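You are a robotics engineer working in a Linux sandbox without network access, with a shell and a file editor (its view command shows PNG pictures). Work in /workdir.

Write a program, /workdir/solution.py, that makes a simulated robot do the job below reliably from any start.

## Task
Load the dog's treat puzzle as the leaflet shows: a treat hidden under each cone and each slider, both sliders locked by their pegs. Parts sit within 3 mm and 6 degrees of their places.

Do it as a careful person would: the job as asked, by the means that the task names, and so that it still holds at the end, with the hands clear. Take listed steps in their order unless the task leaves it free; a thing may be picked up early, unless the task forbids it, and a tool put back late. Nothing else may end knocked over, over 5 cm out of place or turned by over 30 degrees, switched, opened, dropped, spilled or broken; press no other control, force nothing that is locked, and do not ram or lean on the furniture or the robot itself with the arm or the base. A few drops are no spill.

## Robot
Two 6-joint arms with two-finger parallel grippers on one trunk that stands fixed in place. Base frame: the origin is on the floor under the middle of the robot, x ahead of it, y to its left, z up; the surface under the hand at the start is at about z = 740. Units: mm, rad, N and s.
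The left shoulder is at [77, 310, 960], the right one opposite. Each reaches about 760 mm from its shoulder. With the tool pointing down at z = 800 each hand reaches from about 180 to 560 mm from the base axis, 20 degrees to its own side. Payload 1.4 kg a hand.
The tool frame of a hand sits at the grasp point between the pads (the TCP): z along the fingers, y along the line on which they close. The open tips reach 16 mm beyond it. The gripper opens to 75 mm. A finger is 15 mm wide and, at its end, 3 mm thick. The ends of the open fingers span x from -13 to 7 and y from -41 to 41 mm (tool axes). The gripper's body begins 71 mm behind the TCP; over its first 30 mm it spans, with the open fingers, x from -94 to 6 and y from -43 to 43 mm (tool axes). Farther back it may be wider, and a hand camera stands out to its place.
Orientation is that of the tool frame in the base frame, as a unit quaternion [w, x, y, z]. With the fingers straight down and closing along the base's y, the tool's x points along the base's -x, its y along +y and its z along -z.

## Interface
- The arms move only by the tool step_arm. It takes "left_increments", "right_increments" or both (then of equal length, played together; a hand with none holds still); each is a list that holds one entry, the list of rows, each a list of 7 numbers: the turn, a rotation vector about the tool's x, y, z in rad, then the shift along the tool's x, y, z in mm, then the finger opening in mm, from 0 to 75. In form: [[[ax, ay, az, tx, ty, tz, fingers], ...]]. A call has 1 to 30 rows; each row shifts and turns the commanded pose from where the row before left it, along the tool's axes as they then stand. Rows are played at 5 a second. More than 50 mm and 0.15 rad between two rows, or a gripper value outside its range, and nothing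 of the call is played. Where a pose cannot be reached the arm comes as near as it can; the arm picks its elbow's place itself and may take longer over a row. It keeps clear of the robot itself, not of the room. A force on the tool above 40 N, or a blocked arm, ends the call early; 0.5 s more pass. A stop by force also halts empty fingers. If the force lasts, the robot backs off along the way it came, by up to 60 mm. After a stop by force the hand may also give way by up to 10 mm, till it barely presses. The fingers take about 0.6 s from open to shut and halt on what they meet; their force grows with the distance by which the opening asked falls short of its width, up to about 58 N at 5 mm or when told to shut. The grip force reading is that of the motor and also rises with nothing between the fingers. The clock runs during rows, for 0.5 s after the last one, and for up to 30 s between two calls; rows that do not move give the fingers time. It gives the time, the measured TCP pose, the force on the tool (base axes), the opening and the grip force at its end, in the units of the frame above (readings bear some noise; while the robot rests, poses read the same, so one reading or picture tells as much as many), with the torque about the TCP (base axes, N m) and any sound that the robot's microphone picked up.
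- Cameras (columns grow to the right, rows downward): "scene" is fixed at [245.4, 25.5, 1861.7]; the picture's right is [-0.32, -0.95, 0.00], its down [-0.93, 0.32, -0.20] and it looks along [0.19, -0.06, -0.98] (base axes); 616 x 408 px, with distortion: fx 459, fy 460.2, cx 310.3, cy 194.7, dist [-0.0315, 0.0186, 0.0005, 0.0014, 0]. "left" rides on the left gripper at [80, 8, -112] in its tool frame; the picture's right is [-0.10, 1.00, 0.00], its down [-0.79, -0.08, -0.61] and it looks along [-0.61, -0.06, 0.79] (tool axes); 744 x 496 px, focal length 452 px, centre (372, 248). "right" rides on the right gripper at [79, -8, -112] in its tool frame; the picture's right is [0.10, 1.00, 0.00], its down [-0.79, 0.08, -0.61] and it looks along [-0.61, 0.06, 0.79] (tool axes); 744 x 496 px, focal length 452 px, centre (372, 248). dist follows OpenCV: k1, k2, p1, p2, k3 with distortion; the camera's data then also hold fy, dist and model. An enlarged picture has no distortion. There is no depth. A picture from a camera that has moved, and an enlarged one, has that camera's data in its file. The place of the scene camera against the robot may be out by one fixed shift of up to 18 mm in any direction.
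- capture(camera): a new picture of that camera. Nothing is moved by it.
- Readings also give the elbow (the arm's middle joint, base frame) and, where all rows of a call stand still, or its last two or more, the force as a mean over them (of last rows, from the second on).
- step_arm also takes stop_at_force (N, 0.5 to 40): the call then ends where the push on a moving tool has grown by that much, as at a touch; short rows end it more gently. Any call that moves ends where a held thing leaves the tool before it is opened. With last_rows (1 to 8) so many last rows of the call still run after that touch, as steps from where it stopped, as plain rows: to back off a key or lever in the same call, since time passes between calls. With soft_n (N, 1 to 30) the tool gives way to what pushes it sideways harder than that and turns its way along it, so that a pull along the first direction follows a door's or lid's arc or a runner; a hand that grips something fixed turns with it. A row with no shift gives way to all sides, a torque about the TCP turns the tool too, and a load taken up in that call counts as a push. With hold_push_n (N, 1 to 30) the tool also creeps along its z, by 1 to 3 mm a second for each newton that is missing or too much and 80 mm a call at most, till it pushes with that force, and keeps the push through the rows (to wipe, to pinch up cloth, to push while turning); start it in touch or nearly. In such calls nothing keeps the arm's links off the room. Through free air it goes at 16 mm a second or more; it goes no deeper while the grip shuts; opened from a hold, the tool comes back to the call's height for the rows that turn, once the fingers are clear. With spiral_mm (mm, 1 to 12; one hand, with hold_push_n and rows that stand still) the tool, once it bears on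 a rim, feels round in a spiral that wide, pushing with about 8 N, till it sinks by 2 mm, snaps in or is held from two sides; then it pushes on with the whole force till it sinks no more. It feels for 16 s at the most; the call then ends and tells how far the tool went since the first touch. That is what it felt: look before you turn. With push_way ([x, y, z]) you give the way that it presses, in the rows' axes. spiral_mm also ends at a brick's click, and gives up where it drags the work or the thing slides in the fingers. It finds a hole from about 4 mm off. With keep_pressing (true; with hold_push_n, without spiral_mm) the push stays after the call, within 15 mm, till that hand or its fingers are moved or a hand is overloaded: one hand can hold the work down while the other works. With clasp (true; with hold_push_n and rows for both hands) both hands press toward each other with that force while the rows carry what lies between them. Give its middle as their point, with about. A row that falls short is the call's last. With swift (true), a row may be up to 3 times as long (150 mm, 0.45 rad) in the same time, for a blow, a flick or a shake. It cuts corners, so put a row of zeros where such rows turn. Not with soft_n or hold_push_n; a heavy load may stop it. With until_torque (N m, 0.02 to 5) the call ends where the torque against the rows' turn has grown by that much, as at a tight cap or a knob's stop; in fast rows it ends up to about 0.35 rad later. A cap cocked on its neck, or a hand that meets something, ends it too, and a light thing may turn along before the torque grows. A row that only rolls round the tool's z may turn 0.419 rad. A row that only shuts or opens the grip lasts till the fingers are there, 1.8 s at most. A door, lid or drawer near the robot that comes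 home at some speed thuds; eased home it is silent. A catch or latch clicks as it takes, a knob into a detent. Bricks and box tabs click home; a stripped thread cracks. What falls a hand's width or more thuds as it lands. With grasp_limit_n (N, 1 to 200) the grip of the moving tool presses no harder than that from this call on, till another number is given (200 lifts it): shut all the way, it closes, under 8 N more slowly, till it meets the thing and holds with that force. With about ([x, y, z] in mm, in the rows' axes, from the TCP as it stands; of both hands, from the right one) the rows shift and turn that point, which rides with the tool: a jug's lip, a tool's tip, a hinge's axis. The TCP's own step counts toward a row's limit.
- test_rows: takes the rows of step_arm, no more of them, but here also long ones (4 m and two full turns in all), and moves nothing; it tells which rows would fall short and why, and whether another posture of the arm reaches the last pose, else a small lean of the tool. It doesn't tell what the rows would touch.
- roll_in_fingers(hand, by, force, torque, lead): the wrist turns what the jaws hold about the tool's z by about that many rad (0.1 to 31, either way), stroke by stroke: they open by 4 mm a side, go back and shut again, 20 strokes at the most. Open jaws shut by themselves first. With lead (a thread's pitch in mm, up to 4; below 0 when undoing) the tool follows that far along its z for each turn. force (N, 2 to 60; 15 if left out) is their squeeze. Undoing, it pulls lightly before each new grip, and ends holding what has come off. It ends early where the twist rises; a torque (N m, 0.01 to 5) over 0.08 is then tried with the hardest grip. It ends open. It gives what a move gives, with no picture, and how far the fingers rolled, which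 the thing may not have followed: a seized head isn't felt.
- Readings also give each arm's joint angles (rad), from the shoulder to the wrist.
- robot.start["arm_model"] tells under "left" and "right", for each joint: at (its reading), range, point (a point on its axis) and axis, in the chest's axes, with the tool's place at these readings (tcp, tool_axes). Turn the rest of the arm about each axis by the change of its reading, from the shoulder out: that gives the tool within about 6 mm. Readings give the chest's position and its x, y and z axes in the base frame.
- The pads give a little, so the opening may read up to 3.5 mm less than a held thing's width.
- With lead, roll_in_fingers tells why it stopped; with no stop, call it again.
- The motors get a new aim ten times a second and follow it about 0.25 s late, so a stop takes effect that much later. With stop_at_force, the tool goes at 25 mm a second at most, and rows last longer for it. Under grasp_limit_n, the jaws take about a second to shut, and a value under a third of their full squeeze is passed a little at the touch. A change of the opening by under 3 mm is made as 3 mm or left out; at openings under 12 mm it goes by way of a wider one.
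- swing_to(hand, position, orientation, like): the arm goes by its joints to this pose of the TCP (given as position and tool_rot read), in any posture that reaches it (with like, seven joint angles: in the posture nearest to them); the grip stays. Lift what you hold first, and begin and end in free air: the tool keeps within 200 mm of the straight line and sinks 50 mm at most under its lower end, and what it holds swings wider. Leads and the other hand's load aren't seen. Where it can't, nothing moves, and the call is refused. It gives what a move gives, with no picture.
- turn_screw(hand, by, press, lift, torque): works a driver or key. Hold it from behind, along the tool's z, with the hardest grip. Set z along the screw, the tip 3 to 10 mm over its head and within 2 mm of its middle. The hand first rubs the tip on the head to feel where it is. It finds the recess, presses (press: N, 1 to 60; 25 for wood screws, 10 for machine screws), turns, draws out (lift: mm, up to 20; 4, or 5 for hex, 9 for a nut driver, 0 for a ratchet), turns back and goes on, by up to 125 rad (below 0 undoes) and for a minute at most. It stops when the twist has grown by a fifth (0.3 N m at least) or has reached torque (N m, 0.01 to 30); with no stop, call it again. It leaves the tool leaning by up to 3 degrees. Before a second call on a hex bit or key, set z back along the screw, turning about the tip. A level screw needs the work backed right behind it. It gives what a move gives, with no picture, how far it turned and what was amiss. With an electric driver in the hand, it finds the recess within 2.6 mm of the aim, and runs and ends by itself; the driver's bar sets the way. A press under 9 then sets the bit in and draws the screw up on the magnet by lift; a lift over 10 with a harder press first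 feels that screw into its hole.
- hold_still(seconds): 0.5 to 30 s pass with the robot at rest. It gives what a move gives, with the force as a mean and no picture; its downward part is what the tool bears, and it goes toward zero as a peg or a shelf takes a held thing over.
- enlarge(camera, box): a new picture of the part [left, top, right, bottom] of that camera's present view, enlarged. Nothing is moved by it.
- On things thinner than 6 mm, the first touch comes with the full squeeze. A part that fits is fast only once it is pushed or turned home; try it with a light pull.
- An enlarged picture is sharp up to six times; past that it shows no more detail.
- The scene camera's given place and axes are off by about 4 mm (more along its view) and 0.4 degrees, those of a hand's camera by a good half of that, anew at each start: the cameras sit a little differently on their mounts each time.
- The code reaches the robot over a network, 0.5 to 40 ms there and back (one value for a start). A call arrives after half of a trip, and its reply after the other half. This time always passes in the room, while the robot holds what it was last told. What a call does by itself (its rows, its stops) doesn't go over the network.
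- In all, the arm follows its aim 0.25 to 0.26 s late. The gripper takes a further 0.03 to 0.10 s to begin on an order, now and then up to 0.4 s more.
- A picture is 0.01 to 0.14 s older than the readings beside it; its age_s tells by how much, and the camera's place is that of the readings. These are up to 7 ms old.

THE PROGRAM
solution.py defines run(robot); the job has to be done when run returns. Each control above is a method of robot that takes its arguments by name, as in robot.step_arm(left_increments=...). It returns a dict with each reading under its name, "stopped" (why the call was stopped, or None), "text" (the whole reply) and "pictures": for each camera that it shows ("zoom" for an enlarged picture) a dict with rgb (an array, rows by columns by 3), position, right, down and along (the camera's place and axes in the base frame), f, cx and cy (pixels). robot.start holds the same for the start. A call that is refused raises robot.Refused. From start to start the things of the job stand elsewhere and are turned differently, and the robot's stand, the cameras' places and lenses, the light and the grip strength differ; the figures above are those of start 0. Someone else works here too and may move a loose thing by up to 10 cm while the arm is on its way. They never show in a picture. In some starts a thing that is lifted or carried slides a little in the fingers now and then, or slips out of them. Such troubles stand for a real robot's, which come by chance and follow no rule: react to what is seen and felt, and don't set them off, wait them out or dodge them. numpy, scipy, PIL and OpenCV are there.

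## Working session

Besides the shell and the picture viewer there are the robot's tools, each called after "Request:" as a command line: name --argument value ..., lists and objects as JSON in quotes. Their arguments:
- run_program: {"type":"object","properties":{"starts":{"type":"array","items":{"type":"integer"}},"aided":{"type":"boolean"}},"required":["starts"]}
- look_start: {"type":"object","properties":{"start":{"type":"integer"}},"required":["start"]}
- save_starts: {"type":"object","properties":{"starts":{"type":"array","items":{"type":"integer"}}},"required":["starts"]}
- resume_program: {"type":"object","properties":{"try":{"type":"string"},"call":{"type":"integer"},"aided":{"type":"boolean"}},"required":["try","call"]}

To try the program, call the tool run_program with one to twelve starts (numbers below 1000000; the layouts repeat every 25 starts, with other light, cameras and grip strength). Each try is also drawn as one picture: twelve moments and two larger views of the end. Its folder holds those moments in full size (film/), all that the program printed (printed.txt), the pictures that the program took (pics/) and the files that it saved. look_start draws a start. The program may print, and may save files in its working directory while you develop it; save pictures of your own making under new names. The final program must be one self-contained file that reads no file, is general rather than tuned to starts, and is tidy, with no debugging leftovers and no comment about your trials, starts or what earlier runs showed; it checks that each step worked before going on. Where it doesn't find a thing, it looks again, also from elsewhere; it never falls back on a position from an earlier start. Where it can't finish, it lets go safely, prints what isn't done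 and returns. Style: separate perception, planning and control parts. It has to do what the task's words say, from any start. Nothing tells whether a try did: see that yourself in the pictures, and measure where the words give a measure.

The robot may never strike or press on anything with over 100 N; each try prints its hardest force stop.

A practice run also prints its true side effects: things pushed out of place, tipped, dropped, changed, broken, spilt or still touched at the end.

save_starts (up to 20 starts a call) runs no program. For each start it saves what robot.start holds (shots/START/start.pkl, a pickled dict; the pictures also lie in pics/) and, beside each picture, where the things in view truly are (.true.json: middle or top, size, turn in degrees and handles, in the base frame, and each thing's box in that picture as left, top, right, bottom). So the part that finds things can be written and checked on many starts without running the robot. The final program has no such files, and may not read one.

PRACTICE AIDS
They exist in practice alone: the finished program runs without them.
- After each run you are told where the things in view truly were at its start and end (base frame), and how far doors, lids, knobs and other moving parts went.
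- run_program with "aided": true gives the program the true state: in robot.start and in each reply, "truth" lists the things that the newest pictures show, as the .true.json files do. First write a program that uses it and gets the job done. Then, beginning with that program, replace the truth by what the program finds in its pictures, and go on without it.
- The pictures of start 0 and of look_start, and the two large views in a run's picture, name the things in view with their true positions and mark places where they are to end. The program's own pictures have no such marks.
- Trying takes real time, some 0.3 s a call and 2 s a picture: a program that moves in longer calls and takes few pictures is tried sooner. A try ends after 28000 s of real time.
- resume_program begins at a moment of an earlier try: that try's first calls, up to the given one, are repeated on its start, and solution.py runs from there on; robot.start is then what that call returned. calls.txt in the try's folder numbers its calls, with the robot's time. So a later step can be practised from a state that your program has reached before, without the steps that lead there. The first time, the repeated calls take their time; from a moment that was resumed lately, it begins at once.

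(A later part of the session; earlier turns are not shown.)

View /tmp/a.png

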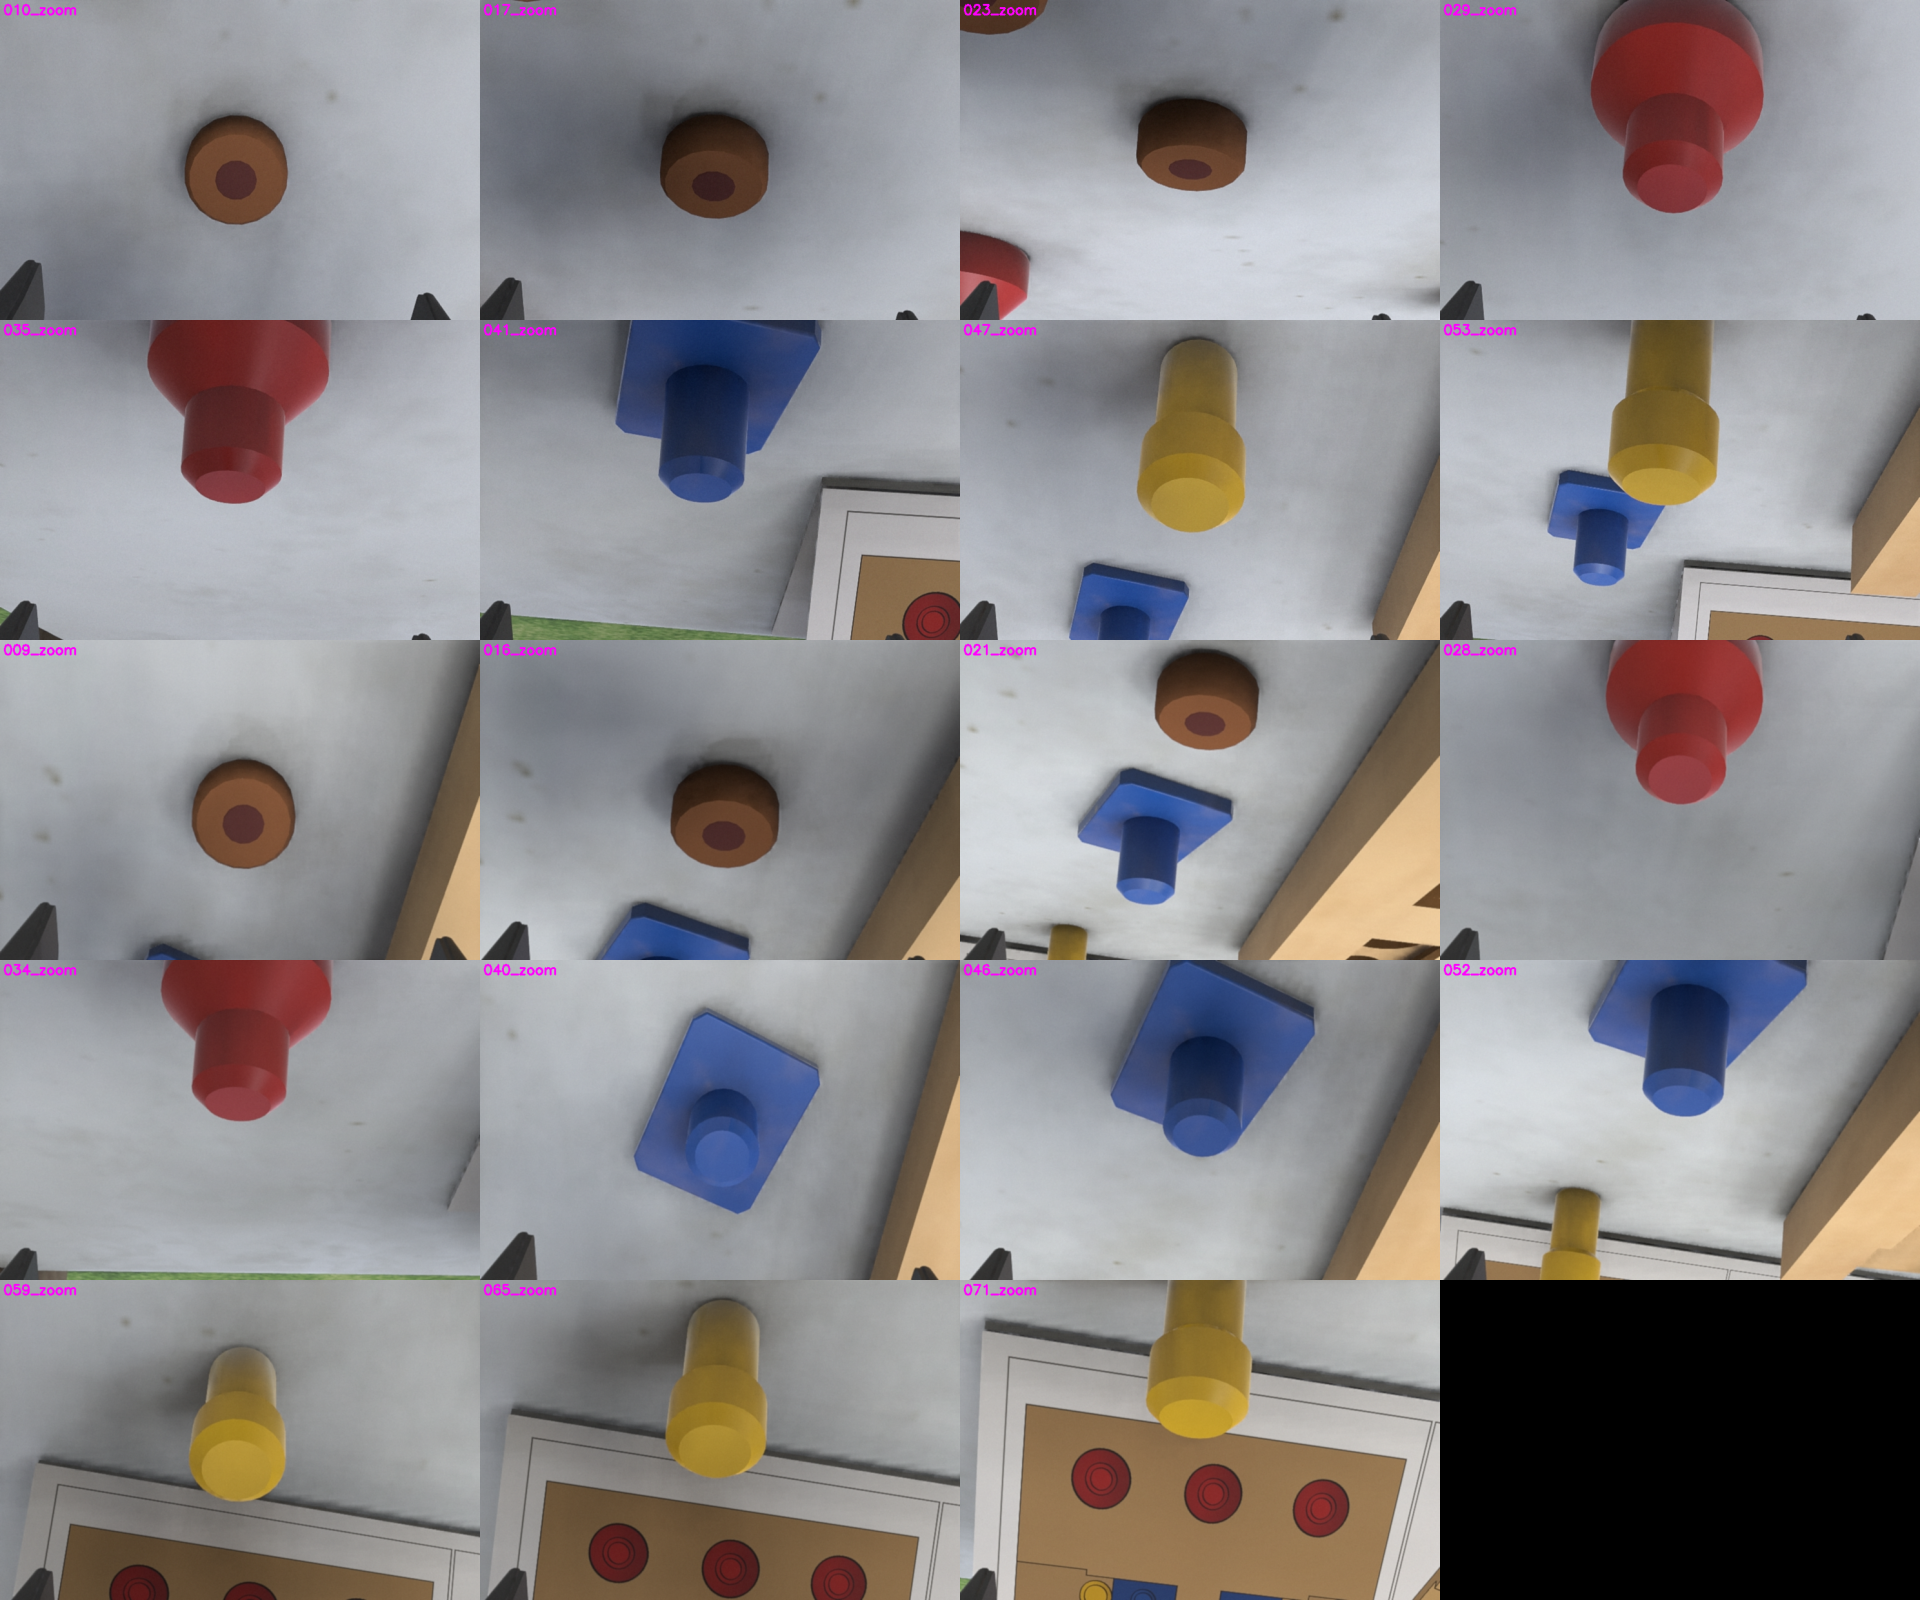

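```bash
cd /workdir; ls; ls dev runs shots; cat dev/base.py; cat dev/v0.py
```

```text
dev
pics
runs
shots
solution.py
start0
dev:
__pycache__
a1.py
a2.py
a3.py
a4.py
a5.py
base.py
ds1.pkl
ds1b.pkl
mont.py
v0.py

runs:
002_start0
003_start0
004_start0
005_start2
006_start1
006_start5
006_start9
007_start9
008_start9
009_start25
009_start30

shots:
0
1
10
11
2
3
4
5
6
7
8
9
import numpy as np, pickle, time, os
from scipy.spatial.transform import Rotation as Ro
np.set_printoptions(precision=2,suppress=True,linewidth=160)
def q2R(q): return Ro.from_quat([q[1],q[2],q[3],q[0]]).as_matrix()
def R2q(R):
    q=Ro.from_matrix(R).as_quat(); return [q[3],q[0],q[1],q[2]]
def tool_R(yaw,tilt):
    c,s=np.cos(tilt),np.sin(tilt)
    return Ro.from_rotvec([0,0,yaw]).as_matrix()@np.array([[-c,0,s],[0,1,0],[-s,0,-c]])
class Arm:
    def __init__(s,robot,h,log):
        s.robot=robot;s.h=h;s.log=log;s.r=robot.start
        s.p,s.R=s.read(); s.w=75.
    def read(s):
        return np.array(s.r[s.h+'_position']),q2R(s.r[s.h+'_tool_rot'])
    def rows(s,p,R,step=30,astep=.12,w=None):
        p=np.array(p,float)
        rv=Ro.from_matrix(s.R.T@R).as_rotvec(); d=p-s.p
        n=max(1,int(np.ceil(max(np.linalg.norm(d)/step,np.linalg.norm(rv)/astep))))
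        rows=[];Q=s.R
        if w is not None: s.w=w
        for i in range(n):
            rows.append(list(rv/n)+list(Q.T@d/n)+[s.w]); Q=Q@Ro.from_rotvec(rv/n).as_matrix()
        s.p,s.R=p,R
        return [[float(x) for x in r] for r in rows]
    def go(s,p,R,step=30,astep=.12,w=None,still=0,**kw):
        rows=s.rows(p,R,step,astep,w)+[[0,0,0,0,0,0,s.w]]*still
        t=time.time()
        while rows:
            s.r=s.robot.step_arm(**{s.h+'_increments':[rows[:30]]},**kw); rows=rows[30:]
        a,b=s.read()
        print(s.h,'cmd',s.p,'err',a-s.p,'rot',np.degrees(Ro.from_matrix(b@s.R.T).as_rotvec()),'F',s.r[s.h+'_contact_force'],'w',s.r[s.h+'_width'],s.r['stopped'],list(s.r.get('pictures',{})),'t',s.r['time_s'],round(time.time()-t,2))
        s.log.append(('go',s.h,s.p.copy(),s.R.copy(),s.r))
        return s.r
def proj(pic,P):
    d=np.atleast_2d(P)-np.array(pic['position']); z=d@np.array(pic['along'])
    return np.stack([pic['cx']+pic['f']*(d@np.array(pic['right']))/z, pic['cy']+pic.get('fy',pic['f'])*(d@np.array(pic['down']))/z],1)
def zoom_at(robot,cam,pic,P,half):
    u,v=proj(pic,P)[0]
    return robot.enlarge(camera=cam,box=[int(u-half*1.5),int(v-half),int(u+half*1.5),int(v+half)])
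def Rx(a): c,s=np.cos(a),np.sin(a); return np.array([[1,0,0],[0,c,-s],[0,s,c]])
def Ry(a): c,s=np.cos(a),np.sin(a); return np.array([[c,0,s],[0,1,0],[-s,0,c]])
def Rz(a): c,s=np.cos(a),np.sin(a); return np.array([[c,-s,0],[s,c,0],[0,0,1]])
def TT(R=np.eye(3),p=(0,0,0)):
    T=np.eye(4);T[:3,:3]=R;T[:3,3]=p;return T
SIDE={'left':1,'right':-1}
def joints(r,h):
    q=r[h+'_joint angles'];s=-SIDE[h]
    return np.array([s*q[0],q[1],q[3],q[4],s*(q[5]-np.pi/2),s*q[6]])
def fk(h,a):
    return TT(Rz(a[0]),(60,300*SIDE[h],960))@TT(Ry(a[1]),(20,0,0))@TT(Ry(a[2]),(0,0,264))@TT(Ry(a[3]),(-60,0,245))@TT(Rx(a[4]),(0,0,74))@TT(Rz(a[5]))@TT(p=(44,0,166.3))
def ik(h,p,R):
    W=np.array(p)-44*R[:,0]-166.3*R[:,2]-[60,300*SIDE[h],960]
    a1=np.arctan2(W[1],W[0]);M=Rz(-a1)@R
    pitch=np.arctan2(M[0,2],M[2,2])%(2*np.pi);a5=-np.arcsin(M[1,2]);a6=np.arctan2(M[1,0],M[1,1])
    r=np.hypot(W[0],W[1])-20-74*np.sin(pitch);z=W[2]-74*np.cos(pitch)
    L1,L2,off=264,np.hypot(60,245),np.arctan2(60,245)
    c=(r*r+z*z-L1*L1-L2*L2)/(2*L1*L2)
    if abs(c)>.99: return None
    e=np.arccos(c);a2=np.arctan2(r,z)-np.arctan2(L2*np.sin(e),L1+L2*c);a3=e+off
    a=np.array([a1,a2,a3,pitch-a2-a3,a5,a6])
    if np.any(a<np.array([-2.5,-1.5,.1,-1.5,-1.5,-2.0])) or np.any(a>np.array([2.5,2,3,1.5,1.5,2.0])): return None
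    return a
from base import *
import cv2
G=dict(cy=49.,cw=22.75,lw=17.75,xs=100.,xe=20.,wx=48.,px=89.5,wr=17.5,pr=11.5,ky=-51.,kx=95.,kr=24.5,ir=17.5,zs=23.,zf=22.,zw=8.,zw2=8.,H=33.,zl=29.,zp=6.)
def height(x,y,g):
    ax=np.abs(x);dy=np.abs(y-g['cy']);h=np.where((ax<160)&(np.abs(y)<100),g['H'],0.)
    h=np.where((ax>g['xe'])&(ax<160)&(dy<np.where(ax>g['xs'],g['cw'],g['lw'])),g['zf'],h)
    h=np.where(np.hypot(ax-g['wx'],dy)<g['wr'],g['zw2'],h);h=np.where(np.hypot(ax-g['px'],dy)<g['pr'],g['zp'],h)
    r=np.minimum(np.hypot(ax-g['kx'],y-g['ky']),np.hypot(x,y-g['ky']))
    return np.where(r<g['ir'],g['zw'],np.where(r<g['kr'],g['zs'],h))
def edges(g):
    P=[];N=[];K=[];ID=[]
    def line(a,b,n,count,k,i):
        t=(np.arange(count)+.5)/count
        for s in (1,-1):
            m=np.array([s,1,1]);P.append((np.array(a)+np.outer(t,np.subtract(b,a)))*m);N.append(np.tile(np.array(n)*m,(count,1)));K.extend([k]*count);ID.extend([i]*count)
    def circ(x,y,z,r,count,k,i):
        t=np.arange(count)*2*np.pi/count;d=np.stack([np.cos(t),np.sin(t),0*t],1)
        P.append(d*r+[x,y,z]);N.append(-d);K.extend([k]*count);ID.extend([i]*count)
    H,cy,cw,lw=g['H'],g['cy'],g['cw'],g['lw']
    for s in (1,-1):
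        line((0,s*100,H),(159,s*100,H),(0,s,0),32,0,0)
        line((g['xs']+1,cy+s*cw,H),(159,cy+s*cw,H),(0,-s,0),15,1,1)
        line((g['xe']+1,cy+s*lw,H),(g['xs']-1,cy+s*lw,H),(0,-s,0),20,1,2)
        line((g['xs'],cy+s*(lw+1),H),(g['xs'],cy+s*(cw-1),H),(1,0,0),2,1,3)
        line((g['xs']+3,cy+s*cw,g['zf']),(157,cy+s*cw,g['zf']),(0,-s,0),12,2,4)
        line((g['xe']+3,cy+s*lw,g['zl']),(g['xs']-2,cy+s*lw,g['zl']),(0,-s,0),12,3,14)
    line((160,-99,H),(160,cy-cw-1,H),(1,0,0),25,0,5);line((160,cy+cw+1,H),(160,99,H),(1,0,0),6,0,5)
    line((160,cy-cw+2,g['zf']),(160,cy+cw-2,g['zf']),(1,0,0),9,0,6)
    line((g['xe'],cy-lw+1,H),(g['xe'],cy+lw-1,H),(1,0,0),9,1,7)
    for s in (-1,0,1):
        circ(s*g['kx'],g['ky'],H,g['kr'],40,1,8);circ(s*g['kx'],g['ky'],g['zs'],g['ir'],30,1,9)
        circ(s*g['kx'],g['ky'],g['zs'],g['kr'],30,2,10);circ(s*g['kx'],g['ky'],g['zw'],g['ir'],30,2,11)
        if s:
            circ(s*g['wx'],cy,g['zf'],g['wr'],30,1,12);circ(s*g['px'],cy,g['zf'],g['pr'],22,1,13);circ(s*g['wx'],cy,g['zw2'],g['wr'],30,2,15);circ(s*g['px'],cy,g['zp'],g['pr'],22,2,16)
    P=np.vstack(P);N=np.vstack(N).astype(float)
    return P,N,np.array(K),np.array(ID)
def visible(P,N,K,c,g):
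    S=P+N*np.where(K>=2,.8,0)[:,None]+[0,0,.6]
    d=c-S; s=np.clip((g['H']-S[:,2])/np.maximum(d[:,2],1e-3),0,1)
    Q=S[:,None]+d[:,None]*(s[:,None]*np.linspace(0,1,12))[...,None]
    ok=np.all(height(Q[...,0],Q[...,1],g)<Q[...,2],1)
    return ok&((K<2)|(np.sum(N*d,1)>.35*np.hypot(d[:,0],d[:,1])))
class View:
    def __init__(s,pic):
        s.rgb=pic['rgb'].astype(np.float32);s.f=pic['f'];s.c=np.array([pic['cx'],pic['cy']])-.5
        R=np.stack([pic['right'],pic['down'],pic['along']],1);U,_,V=np.linalg.svd(R)
        s.T=TT(U@V,pic['position']);s.img=cv2.GaussianBlur(s.rgb,(0,0),.9)
        b=cv2.GaussianBlur(s.rgb,(0,0),1.3)+3
        s.a=np.log(b[...,0]/b[...,1]);s.b=np.log(b[...,1]/b[...,2]);s.L=np.log(b.mean(2))
        s.wood=(s.a>.05)&(s.a<.6)&(s.b>.2)&(s.b<1.1)
        dark=(b.max(2)<95)&(np.abs(s.a+s.b)<.45)
        dark=cv2.morphologyEx(dark.astype(np.uint8),cv2.MORPH_OPEN,np.ones((5,5)))
        s.bad=cv2.dilate((dark|(s.a>.65)|(s.b<-.4)|(s.b>1.3)).astype(np.uint8),np.ones((9,9)))>0
    def px(s,X): return X[...,:2]/np.maximum(X[...,2:],1)*s.f+s.c
    def at(s,m,uv,fill=0):
        u=np.rint(uv[...,0]).astype(int);v=np.rint(uv[...,1]).astype(int);h,w=m.shape[:2]
        ins=(u>=3)&(u<w-3)&(v>=3)&(v<h-3)
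        return np.where(ins,m[np.clip(v,0,h-1),np.clip(u,0,w-1)],fill)
def app(T,P): return P@T[:3,:3].T+T[:3,3]
def inv(T): return np.linalg.inv(T)
def twist(x): return TT(Ro.from_rotvec(x[:3]).as_matrix(),x[3:])
def setup(v,T,g):
    P,N,K,ID=edges(g);vis=visible(P,N,K,inv(T)[:3,3],g)
    X=app(T,P);uv=v.px(X);t=v.px(app(T,P+np.cross([0,0,1],N)*.2))-uv;n=np.stack([-t[:,1],t[:,0]],1);n/=np.linalg.norm(n,axis=1)[:,None]+1e-9
    n*=np.sign(np.sum(n*(v.px(app(T,P+N*.2))-uv),1))[:,None]
    return P,K,ID,X,uv,n,vis&(X[:,2]>20)
def search(v,uv,n,K,R):
    s=np.arange(-R-4,R+4.01,.5,dtype=np.float32);Q=(uv[:,None]+n[:,None]*s[:,None]).astype(np.float32)
    I=cv2.remap(v.img,Q[...,0],Q[...,1],cv2.INTER_CUBIC,borderMode=cv2.BORDER_REPLICATE)
    L=I.mean(2);C=I[...,0]-I[...,2]
    d=lambda A:A[:,6:-10+0][:,:] -A[:,10:-6]
    m=L[:,8:-8]*0+L[:,3:-13]*.5+L[:,13:-3]*.5+8
    gl=d(L)/m;gc=d(C)/m
    g=np.where((K==0)[:,None],np.maximum(gc,gl*(gc>0)),np.where((K==1)[:,None],gl,np.abs(gl)))
    ok=~v.at(v.bad,Q[:,8:-8],True)&v.at(v.wood,Q[:,3:-13],False)&((K==0)[:,None]|v.at(v.wood,Q[:,13:-3],False))
    pk=np.zeros_like(ok);pk[:,1:-1]=(g[:,1:-1]>=g[:,:-2])&(g[:,1:-1]>g[:,2:])
    ss=s[8:-8];sc=np.where(ok&pk&(g>.035),np.minimum(g,.15)*np.exp(-.5*(ss/(R*.8))**2),0)
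    j=np.clip(sc.argmax(1),1,len(ss)-2);i=np.arange(len(uv))
    den=g[i,j-1]-2*g[i,j]+g[i,j+1];off=ss[j]+.25*(g[i,j-1]-g[i,j+1])/np.minimum(den,-1e-6)
    return np.where(sc[i,j]>0,off,np.nan)
def jac(v,X,n):
    z=X[:,2];a=np.stack([n[:,0]/z,n[:,1]/z,-(n[:,0]*X[:,0]+n[:,1]*X[:,1])/z**2],1)*v.f
    return np.hstack([np.cross(X,a),a])
def refine(v,T,g,ranges=(16,12,8,6,4,3,2,2),kinds=(0,1)):
    for R in ranges:
        P,K,ID,X,uv,n,vis=setup(v,T,g);vis&=~v.at(v.bad,uv,True)&np.isin(K,kinds)
        if vis.sum()<20: return T,0,0,9
        r=search(v,uv[vis],n[vis],K[vis],R);ok=np.isfinite(r);J=jac(v,X[vis][ok],n[vis][ok]);r=r[ok];x=np.zeros(6)
        for it in range(4):
            w=1/(1+((r-J@x)/(R*.25))**2)**2
            x=np.linalg.solve(J.T@(J*w[:,None])+np.diag([400]*3+[.02]*3)*R,J.T@(w*r))
        T=twist(x)@T
    e=np.abs(r-J@x);good=e<1
    return T,good.sum(),vis.sum(),np.sqrt(np.mean(e[good]**2)) if good.any() else 9
def coarse(v,T,g,rng):
    gx=cv2.Sobel(v.L,cv2.CV_32F,1,0)/8;gy=cv2.Sobel(v.L,cv2.CV_32F,0,1)/8
    cx=cv2.Sobel(v.a+v.b,cv2.CV_32F,1,0)/8;cy=cv2.Sobel(v.a+v.b,cv2.CV_32F,0,1)/8
    near=cv2.dilate(v.wood.astype(np.uint8),np.ones((5,5)))>0
    D=[]
    for k in (0,1):
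        ux,uy=(cx,cy) if k==0 else (gx,gy)
        mag=np.hypot(ux,uy);ang=np.arctan2(-uy,-ux)
        for b in range(12):
            m=(mag>.022)&(np.cos(ang-b*np.pi/6)>.9)&near&~v.bad
            D.append(cv2.distanceTransform((~m).astype(np.uint8),cv2.DIST_L2,3))
    D=np.array(D)
    P,K,ID,X,uv,n,vis=setup(v,T,g);vis&=(K<2)&np.all((uv>-60)&(uv<[800,480]),1)
    X=X[vis][::2];b=(np.rint(np.arctan2(n[vis,1],n[vis,0])/(np.pi/6)).astype(int)%12+12*K[vis])[::2]
    sig=np.array([.05,.05,.04,8,8,8]);xs=rng.normal(size=(3000,6))*sig
    for it,tol in enumerate((16,12,9,7,5,4)):
        Y=np.einsum('hij,nj->hni',Ro.from_rotvec(xs[:,:3]).as_matrix(),X)+xs[:,None,3:];q=v.px(Y)
        u=np.clip(np.rint(q[...,0]).astype(int),0,743);w=np.clip(np.rint(q[...,1]).astype(int),0,495)
        sc=np.where(v.at(v.bad,q,True),.3,np.exp(-.5*(D[b[None],w,u]/tol)**2)).mean(1)
        el=xs[np.argsort(-sc)[:40]]
        xs=np.vstack([el,el[rng.integers(0,40,900)]+.5*(el[rng.integers(0,40,900)]-el[rng.integers(0,40,900)])+rng.normal(size=(900,6))*sig*.03])
    return twist(el[0])@T
def draw(v,T,g,kinds=(0,1,2,3)):
    im=np.ascontiguousarray(v.rgb[...,::-1].astype(np.uint8));P,K,ID,X,uv,n,vis=setup(v,T,g)
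    for p,k in zip(uv[vis],K[vis]):
        if k in kinds and np.abs(p).max()<2000: cv2.circle(im,tuple(np.rint(p*16).astype(int).tolist()),20,[(255,0,0),(0,255,0),(255,0,255),(0,255,255)][k],-1,cv2.LINE_AA,4)
    return im
```

```bash
cd /workdir; cat solution.py; ls shots/0 shots/0/pics; python3 -c "
import json
d=json.load(open('shots/0/pics/000_scene.true.json'))
print(json.dumps(d)[:3500])"
```

```text
import sys; sys.path.insert(0,'/workdir/dev')
from base import *
import io,contextlib
def run(robot):
    log=[]
    arms={h:Arm(robot,h,[]) for h in SIDE}
    def go(a,*x,**k):
        with contextlib.redirect_stdout(io.StringIO()): return a.go(*x,**k)
    for h in SIDE: go(arms[h],[200,520*SIDE[h],1000],tool_R(.8*SIDE[h],0))
    truth=robot.capture(camera='scene')['truth']
    h='right';a=arms[h];seen=set()
    for t in truth:
        c=np.array(t['centre'])
        if c[1]>-200 or t['name'] in seen or 'board' in t['name']: continue
        seen.add(t['name'])
        rad=np.arctan2(c[1]+300,c[0]-60)
        for tilt,dist in ((0,60),(.45,55),(.75,60)):
            R=tool_R(rad,tilt if np.hypot(c[0]-60,c[1]+300)<520 or tilt>0 else .25)
            p=c+[0,0,t['size'][2]/2+15]-R[:,2]*dist
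            if ik(h,p,R) is None: continue
            go(a,[a.p[0],a.p[1],max(a.p[2],900)],a.R,step=15);go(a,[p[0]-20,p[1],900],R,step=15)
            r=go(a,p,R,step=10,still=8);cap=robot.capture(camera=h);pic=cap['pictures'][h]
            u,v=proj(pic,c)[0];z=robot.enlarge(camera=h,box=[int(u-150),max(0,int(v-110)),int(u+150),int(v+90)])
            log.append((t,h,r,pic,z['pictures']['zoom'],cap['truth']))
    pickle.dump(log,open('log.pkl','wb'))
shots/0:
pics
start.pkl

shots/0/pics:
000_left.json
000_left.png
000_left.true.json
000_right.json
000_right.png
000_right.true.json
000_scene.json
000_scene.png
000_scene.true.json
{"time_s": 0.0, "things": [{"name": "puzzle board", "centre": [509.0, -101.0, 756.0], "size": [320.0, 200.0, 33.0], "yaw": -173.0, "tilt": 0, "foot_top_z": [740.0, 773.0], "box": [256, 99, 385, 249]}, {"name": "round dog treat", "centre": [400.0, 80.0, 746.0], "size": [28.0, 28.0, 12.0], "yaw": 7.0, "tilt": 0, "foot_top_z": [740.0, 752.0], "box": [257, 231, 269, 243]}, {"name": "round dog treat", "centre": [316.0, 102.0, 746.0], "size": [28.0, 28.0, 12.0], "yaw": 156.0, "tilt": 0, "foot_top_z": [740.0, 752.0], "box": [260, 267, 272, 279]}, {"name": "round dog treat", "centre": [504.0, 226.0, 746.0], "size": [28.0, 28.0, 12.0], "yaw": 102.0, "tilt": 0, "foot_top_z": [740.0, 752.0], "box": [189, 211, 201, 223]}, {"name": "round dog treat", "centre": [436.0, -370.0, 746.0], "size": [28.0, 28.0, 12.0], "yaw": 73.0, "tilt": 0, "foot_top_z": [740.0, 752.0], "box": [423, 161, 435, 172]}, {"name": "round dog treat", "centre": [370.0, -400.0, 746.0], "size": [28.0, 28.0, 12.0], "yaw": 121.0, "tilt": 0, "foot_top_z": [740.0, 752.0], "box": [443, 181, 456, 192]}, {"name": "puzzle cone", "centre": [495.0, 86.0, 764.0], "size": [48.0, 48.0, 48.0], "yaw": 66.0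, "tilt": 0, "foot_top_z": [740.0, 788.0], "box": [240, 192, 259, 212]}, {"name": "puzzle cone", "centre": [522.0, 163.0, 764.0], "size": [48.0, 48.0, 48.0], "yaw": -75.0, "tilt": 0, "foot_top_z": [740.0, 788.0], "box": [207, 192, 227, 212]}, {"name": "puzzle cone", "centre": [530.0, -473.0, 764.0], "size": [48.0, 48.0, 48.0], "yaw": 51.0, "tilt": 0, "foot_top_z": [740.0, 788.0], "box": [442, 110, 463, 130]}, {"name": "puzzle slider", "centre": [630.0, 67.0, 756.0], "size": [56.0, 44.0, 33.0], "yaw": -99.0, "tilt": 0, "foot_top_z": [740.0, 773.0], "box": [229, 141, 253, 161]}, {"name": "locking peg", "centre": [594.0, 189.0, 765.0], "size": [28.0, 28.0, 51.0], "yaw": -15.0, "tilt": 0, "foot_top_z": [740.0, 791.0], "box": [190, 169, 204, 184]}, {"name": "puzzle slider", "centre": [694.0, -287.0, 756.0], "size": [56.0, 44.0, 33.0], "yaw": -8.0, "tilt": 0, "foot_top_z": [740.0, 773.0], "box": [352, 75, 372, 98]}, {"name": "locking peg", "centre": [569.0, -272.0, 765.0], "size": [28.0, 28.0, 51.0], "yaw": -97.0, "tilt": 0, "foot_top_z": [740.0, 791.0], "box": [369, 120, 382, 136]}]}
```

View /workdir/start0/pics/000_scene.png

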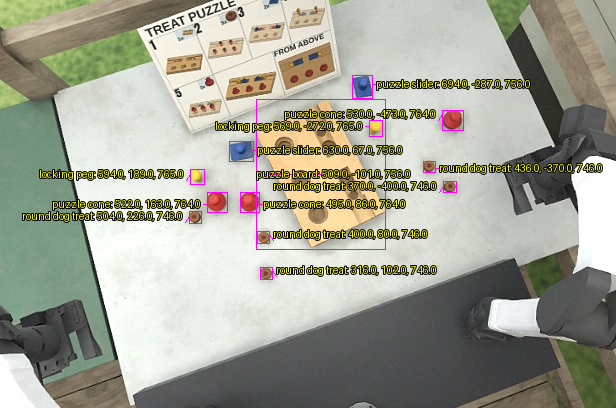

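```bash
cd /workdir; cat dev/mont.py; ls pics runs/009_start25 runs/009_start25/pics runs/005_start2; python3 dev/mont.py /tmp/m.png 3 616 $(for i in 0 1 2 3 4 5 6 7 8 9 10 11; do echo shots/$i/pics/000_scene.png; done)
```

```text
import cv2,numpy as np,sys,glob
def mont(ims,cols,out,size=None,gamma=1.):
    size=size or (ims[0].shape[1],ims[0].shape[0])
    ims=[cv2.resize(i,size,interpolation=cv2.INTER_AREA) for i in ims]
    while len(ims)%cols: ims.append(np.zeros_like(ims[0]))
    m=np.vstack([np.hstack(ims[i:i+cols]) for i in range(0,len(ims),cols)])
    if gamma!=1: m=(255*(m/255.)**gamma).astype(np.uint8)
    cv2.imwrite(out,m)
if __name__=='__main__':
    fs=sys.argv[4:]
    ims=[]
    for f in fs:
        im=cv2.imread(f); cv2.putText(im,f.split('/')[-1][:-4],(5,22),0,.7,(255,0,255),2); ims.append(im)
    w=int(sys.argv[3])
    mont(ims,int(sys.argv[2]),sys.argv[1],(w,int(w*ims[0].shape[0]/ims[0].shape[1])))
pics:

runs/005_start2:
calls.txt
film
film.png
log.pkl
pics
printed.txt
solution.py

runs/009_start25:
calls.txt
film
film.png
log.pkl
pics
printed.txt
solution.py

runs/009_start25/pics:
000_left.json
000_left.png
000_right.json
000_right.png
000_scene.json
000_scene.png
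004_scene.json
004_scene.png
009_right.json
009_right.png
010_zoom.json
010_zoom.png
016_right.json
016_right.png
017_zoom.json
017_zoom.png
022_right.json
022_right.png
023_zoom.json
023_zoom.png
028_right.json
028_right.png
029_zoom.json
029_zoom.png
034_right.json
034_right.png
035_zoom.json
035_zoom.png
040_right.json
040_right.png
041_zoom.json
041_zoom.png
046_right.json
046_right.png
047_zoom.json
047_zoom.png
052_right.json
052_right.png
053_zoom.json
053_zoom.png
```

View /tmp/m.png

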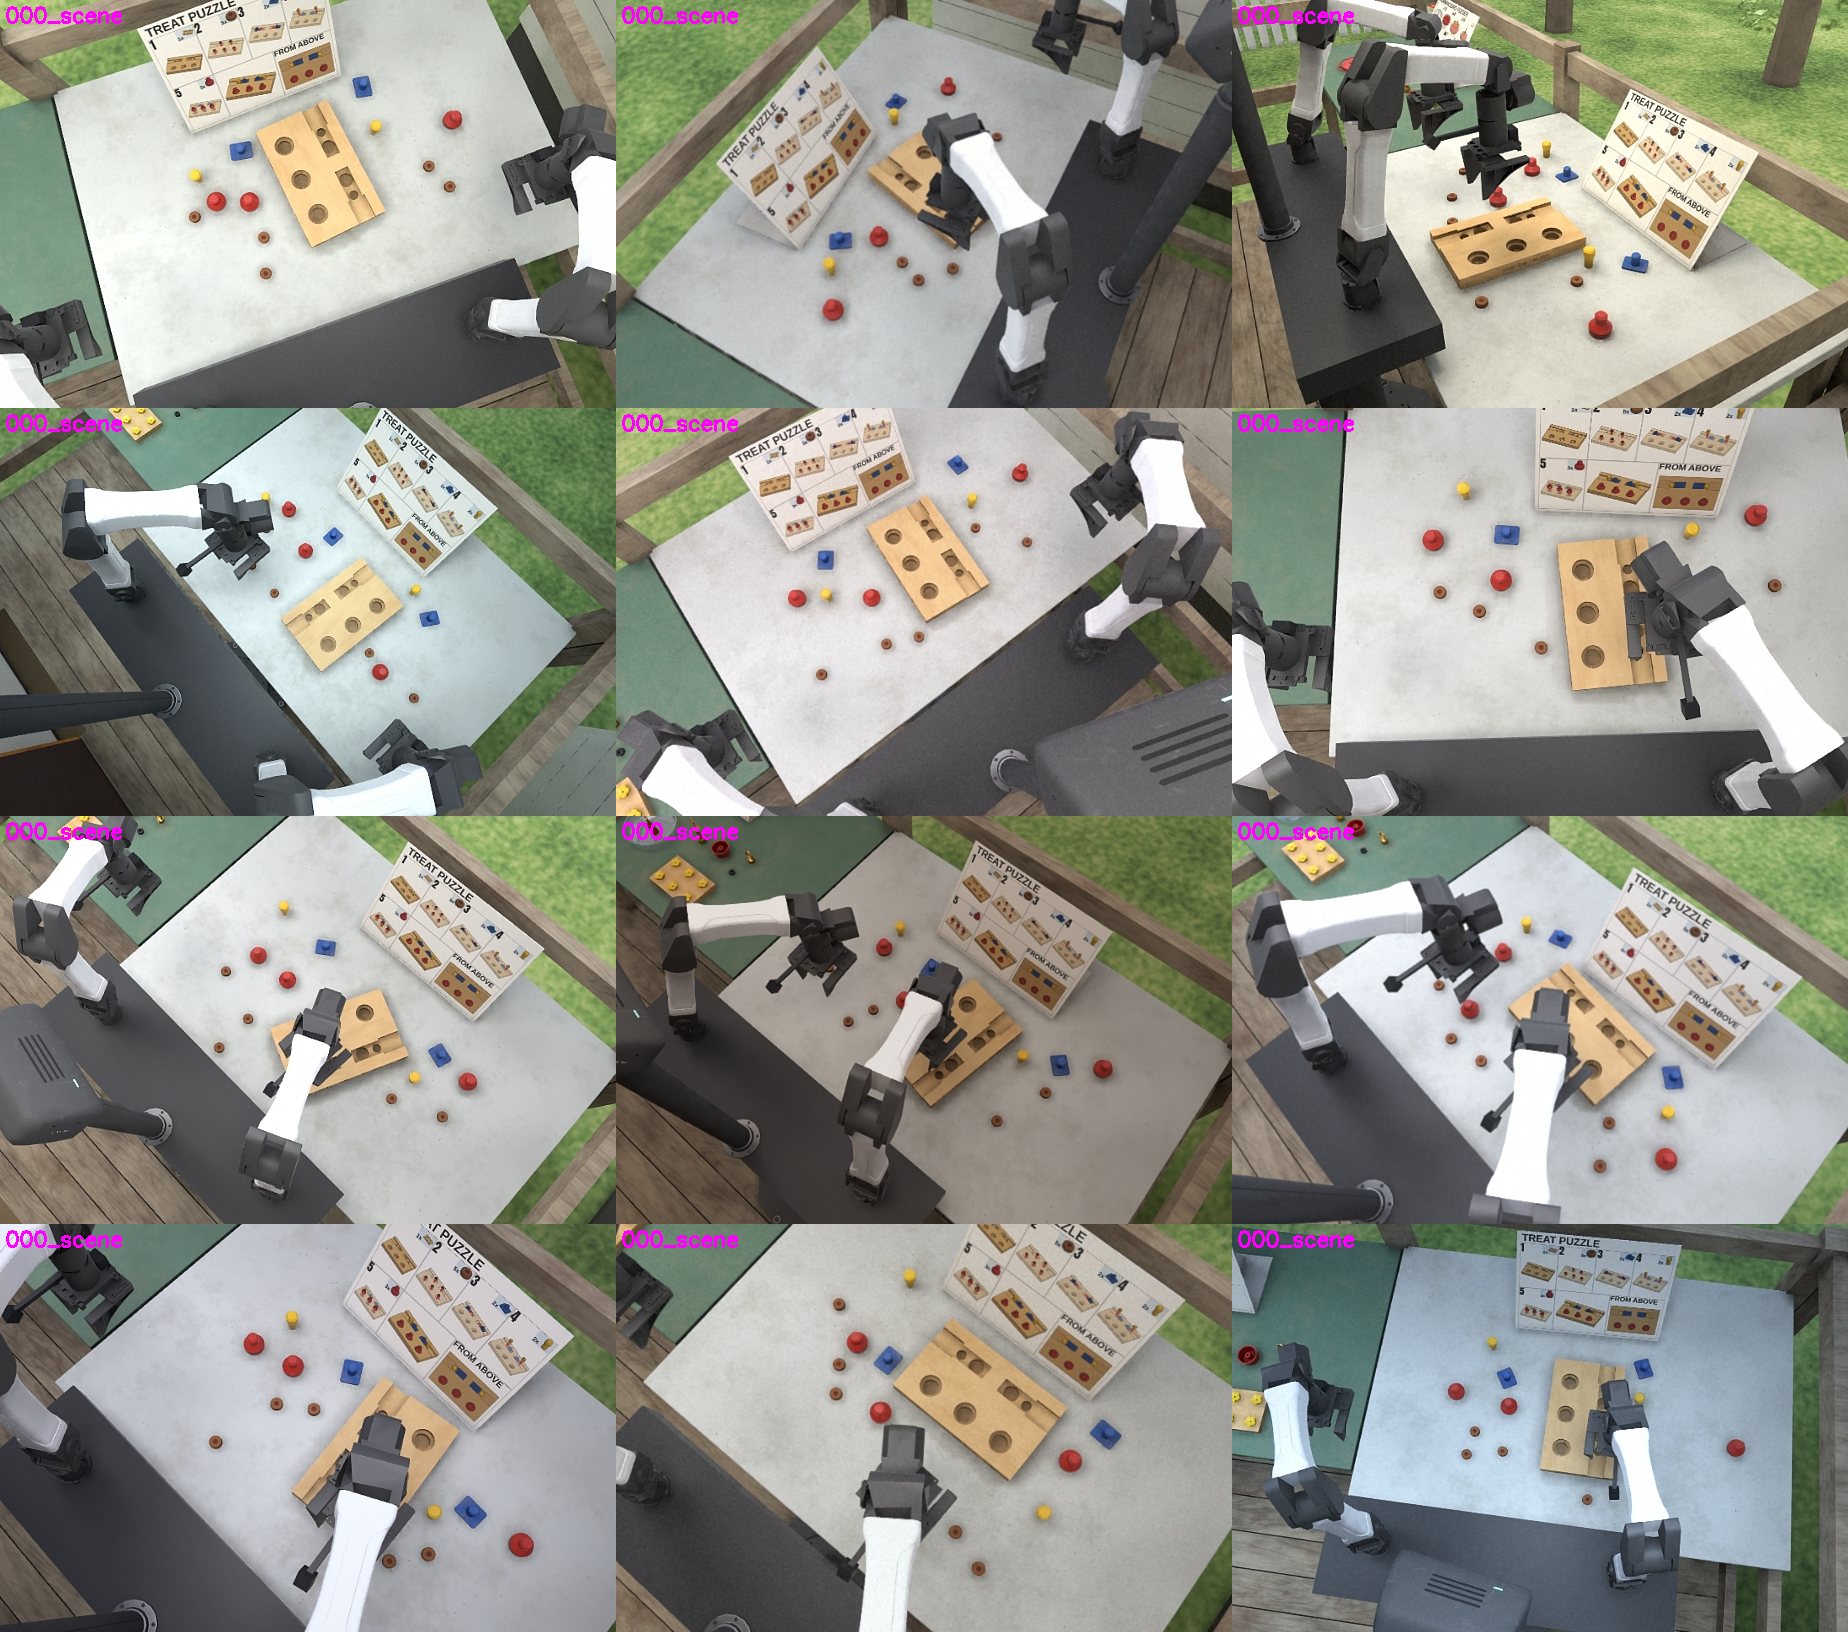

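```bash
cd /workdir; python3 dev/mont.py /tmp/m.png 3 620 runs/009_start25/pics/0{09,16,22,28,34,40,46,52}_right.png runs/009_start30/pics/0{0[1-9],[1-9]?}_right.png; cat runs/009_start25/pics/009_right.json; ls runs/009_start30/pics
```

```text
{"position": [357.0, -364.2, 939.0], "right": [0.0815, 0.9966, 0.0025], "down": [0.7881, -0.0661, 0.612], "along": [0.6101, -0.0478, -0.7909], "f": 452.2, "cx": 372.0, "cy": 248.0, "age_s": 0.043}000_left.json
000_left.png
000_right.json
000_right.png
000_scene.json
000_scene.png
003_scene.json
003_scene.png
008_right.json
008_right.png
009_zoom.json
009_zoom.png
015_right.json
015_right.png
016_zoom.json
016_zoom.png
020_right.json
020_right.png
021_zoom.json
021_zoom.png
027_right.json
027_right.png
028_zoom.json
028_zoom.png
033_right.json
033_right.png
034_zoom.json
034_zoom.png
039_right.json
039_right.png
040_zoom.json
040_zoom.png
045_right.json
045_right.png
046_zoom.json
046_zoom.png
051_right.json
051_right.png
052_zoom.json
052_zoom.png
058_right.json
058_right.png
059_zoom.json
059_zoom.png
064_right.json
064_right.png
065_zoom.json
065_zoom.png
070_right.json
070_right.png
071_zoom.json
071_zoom.png
```

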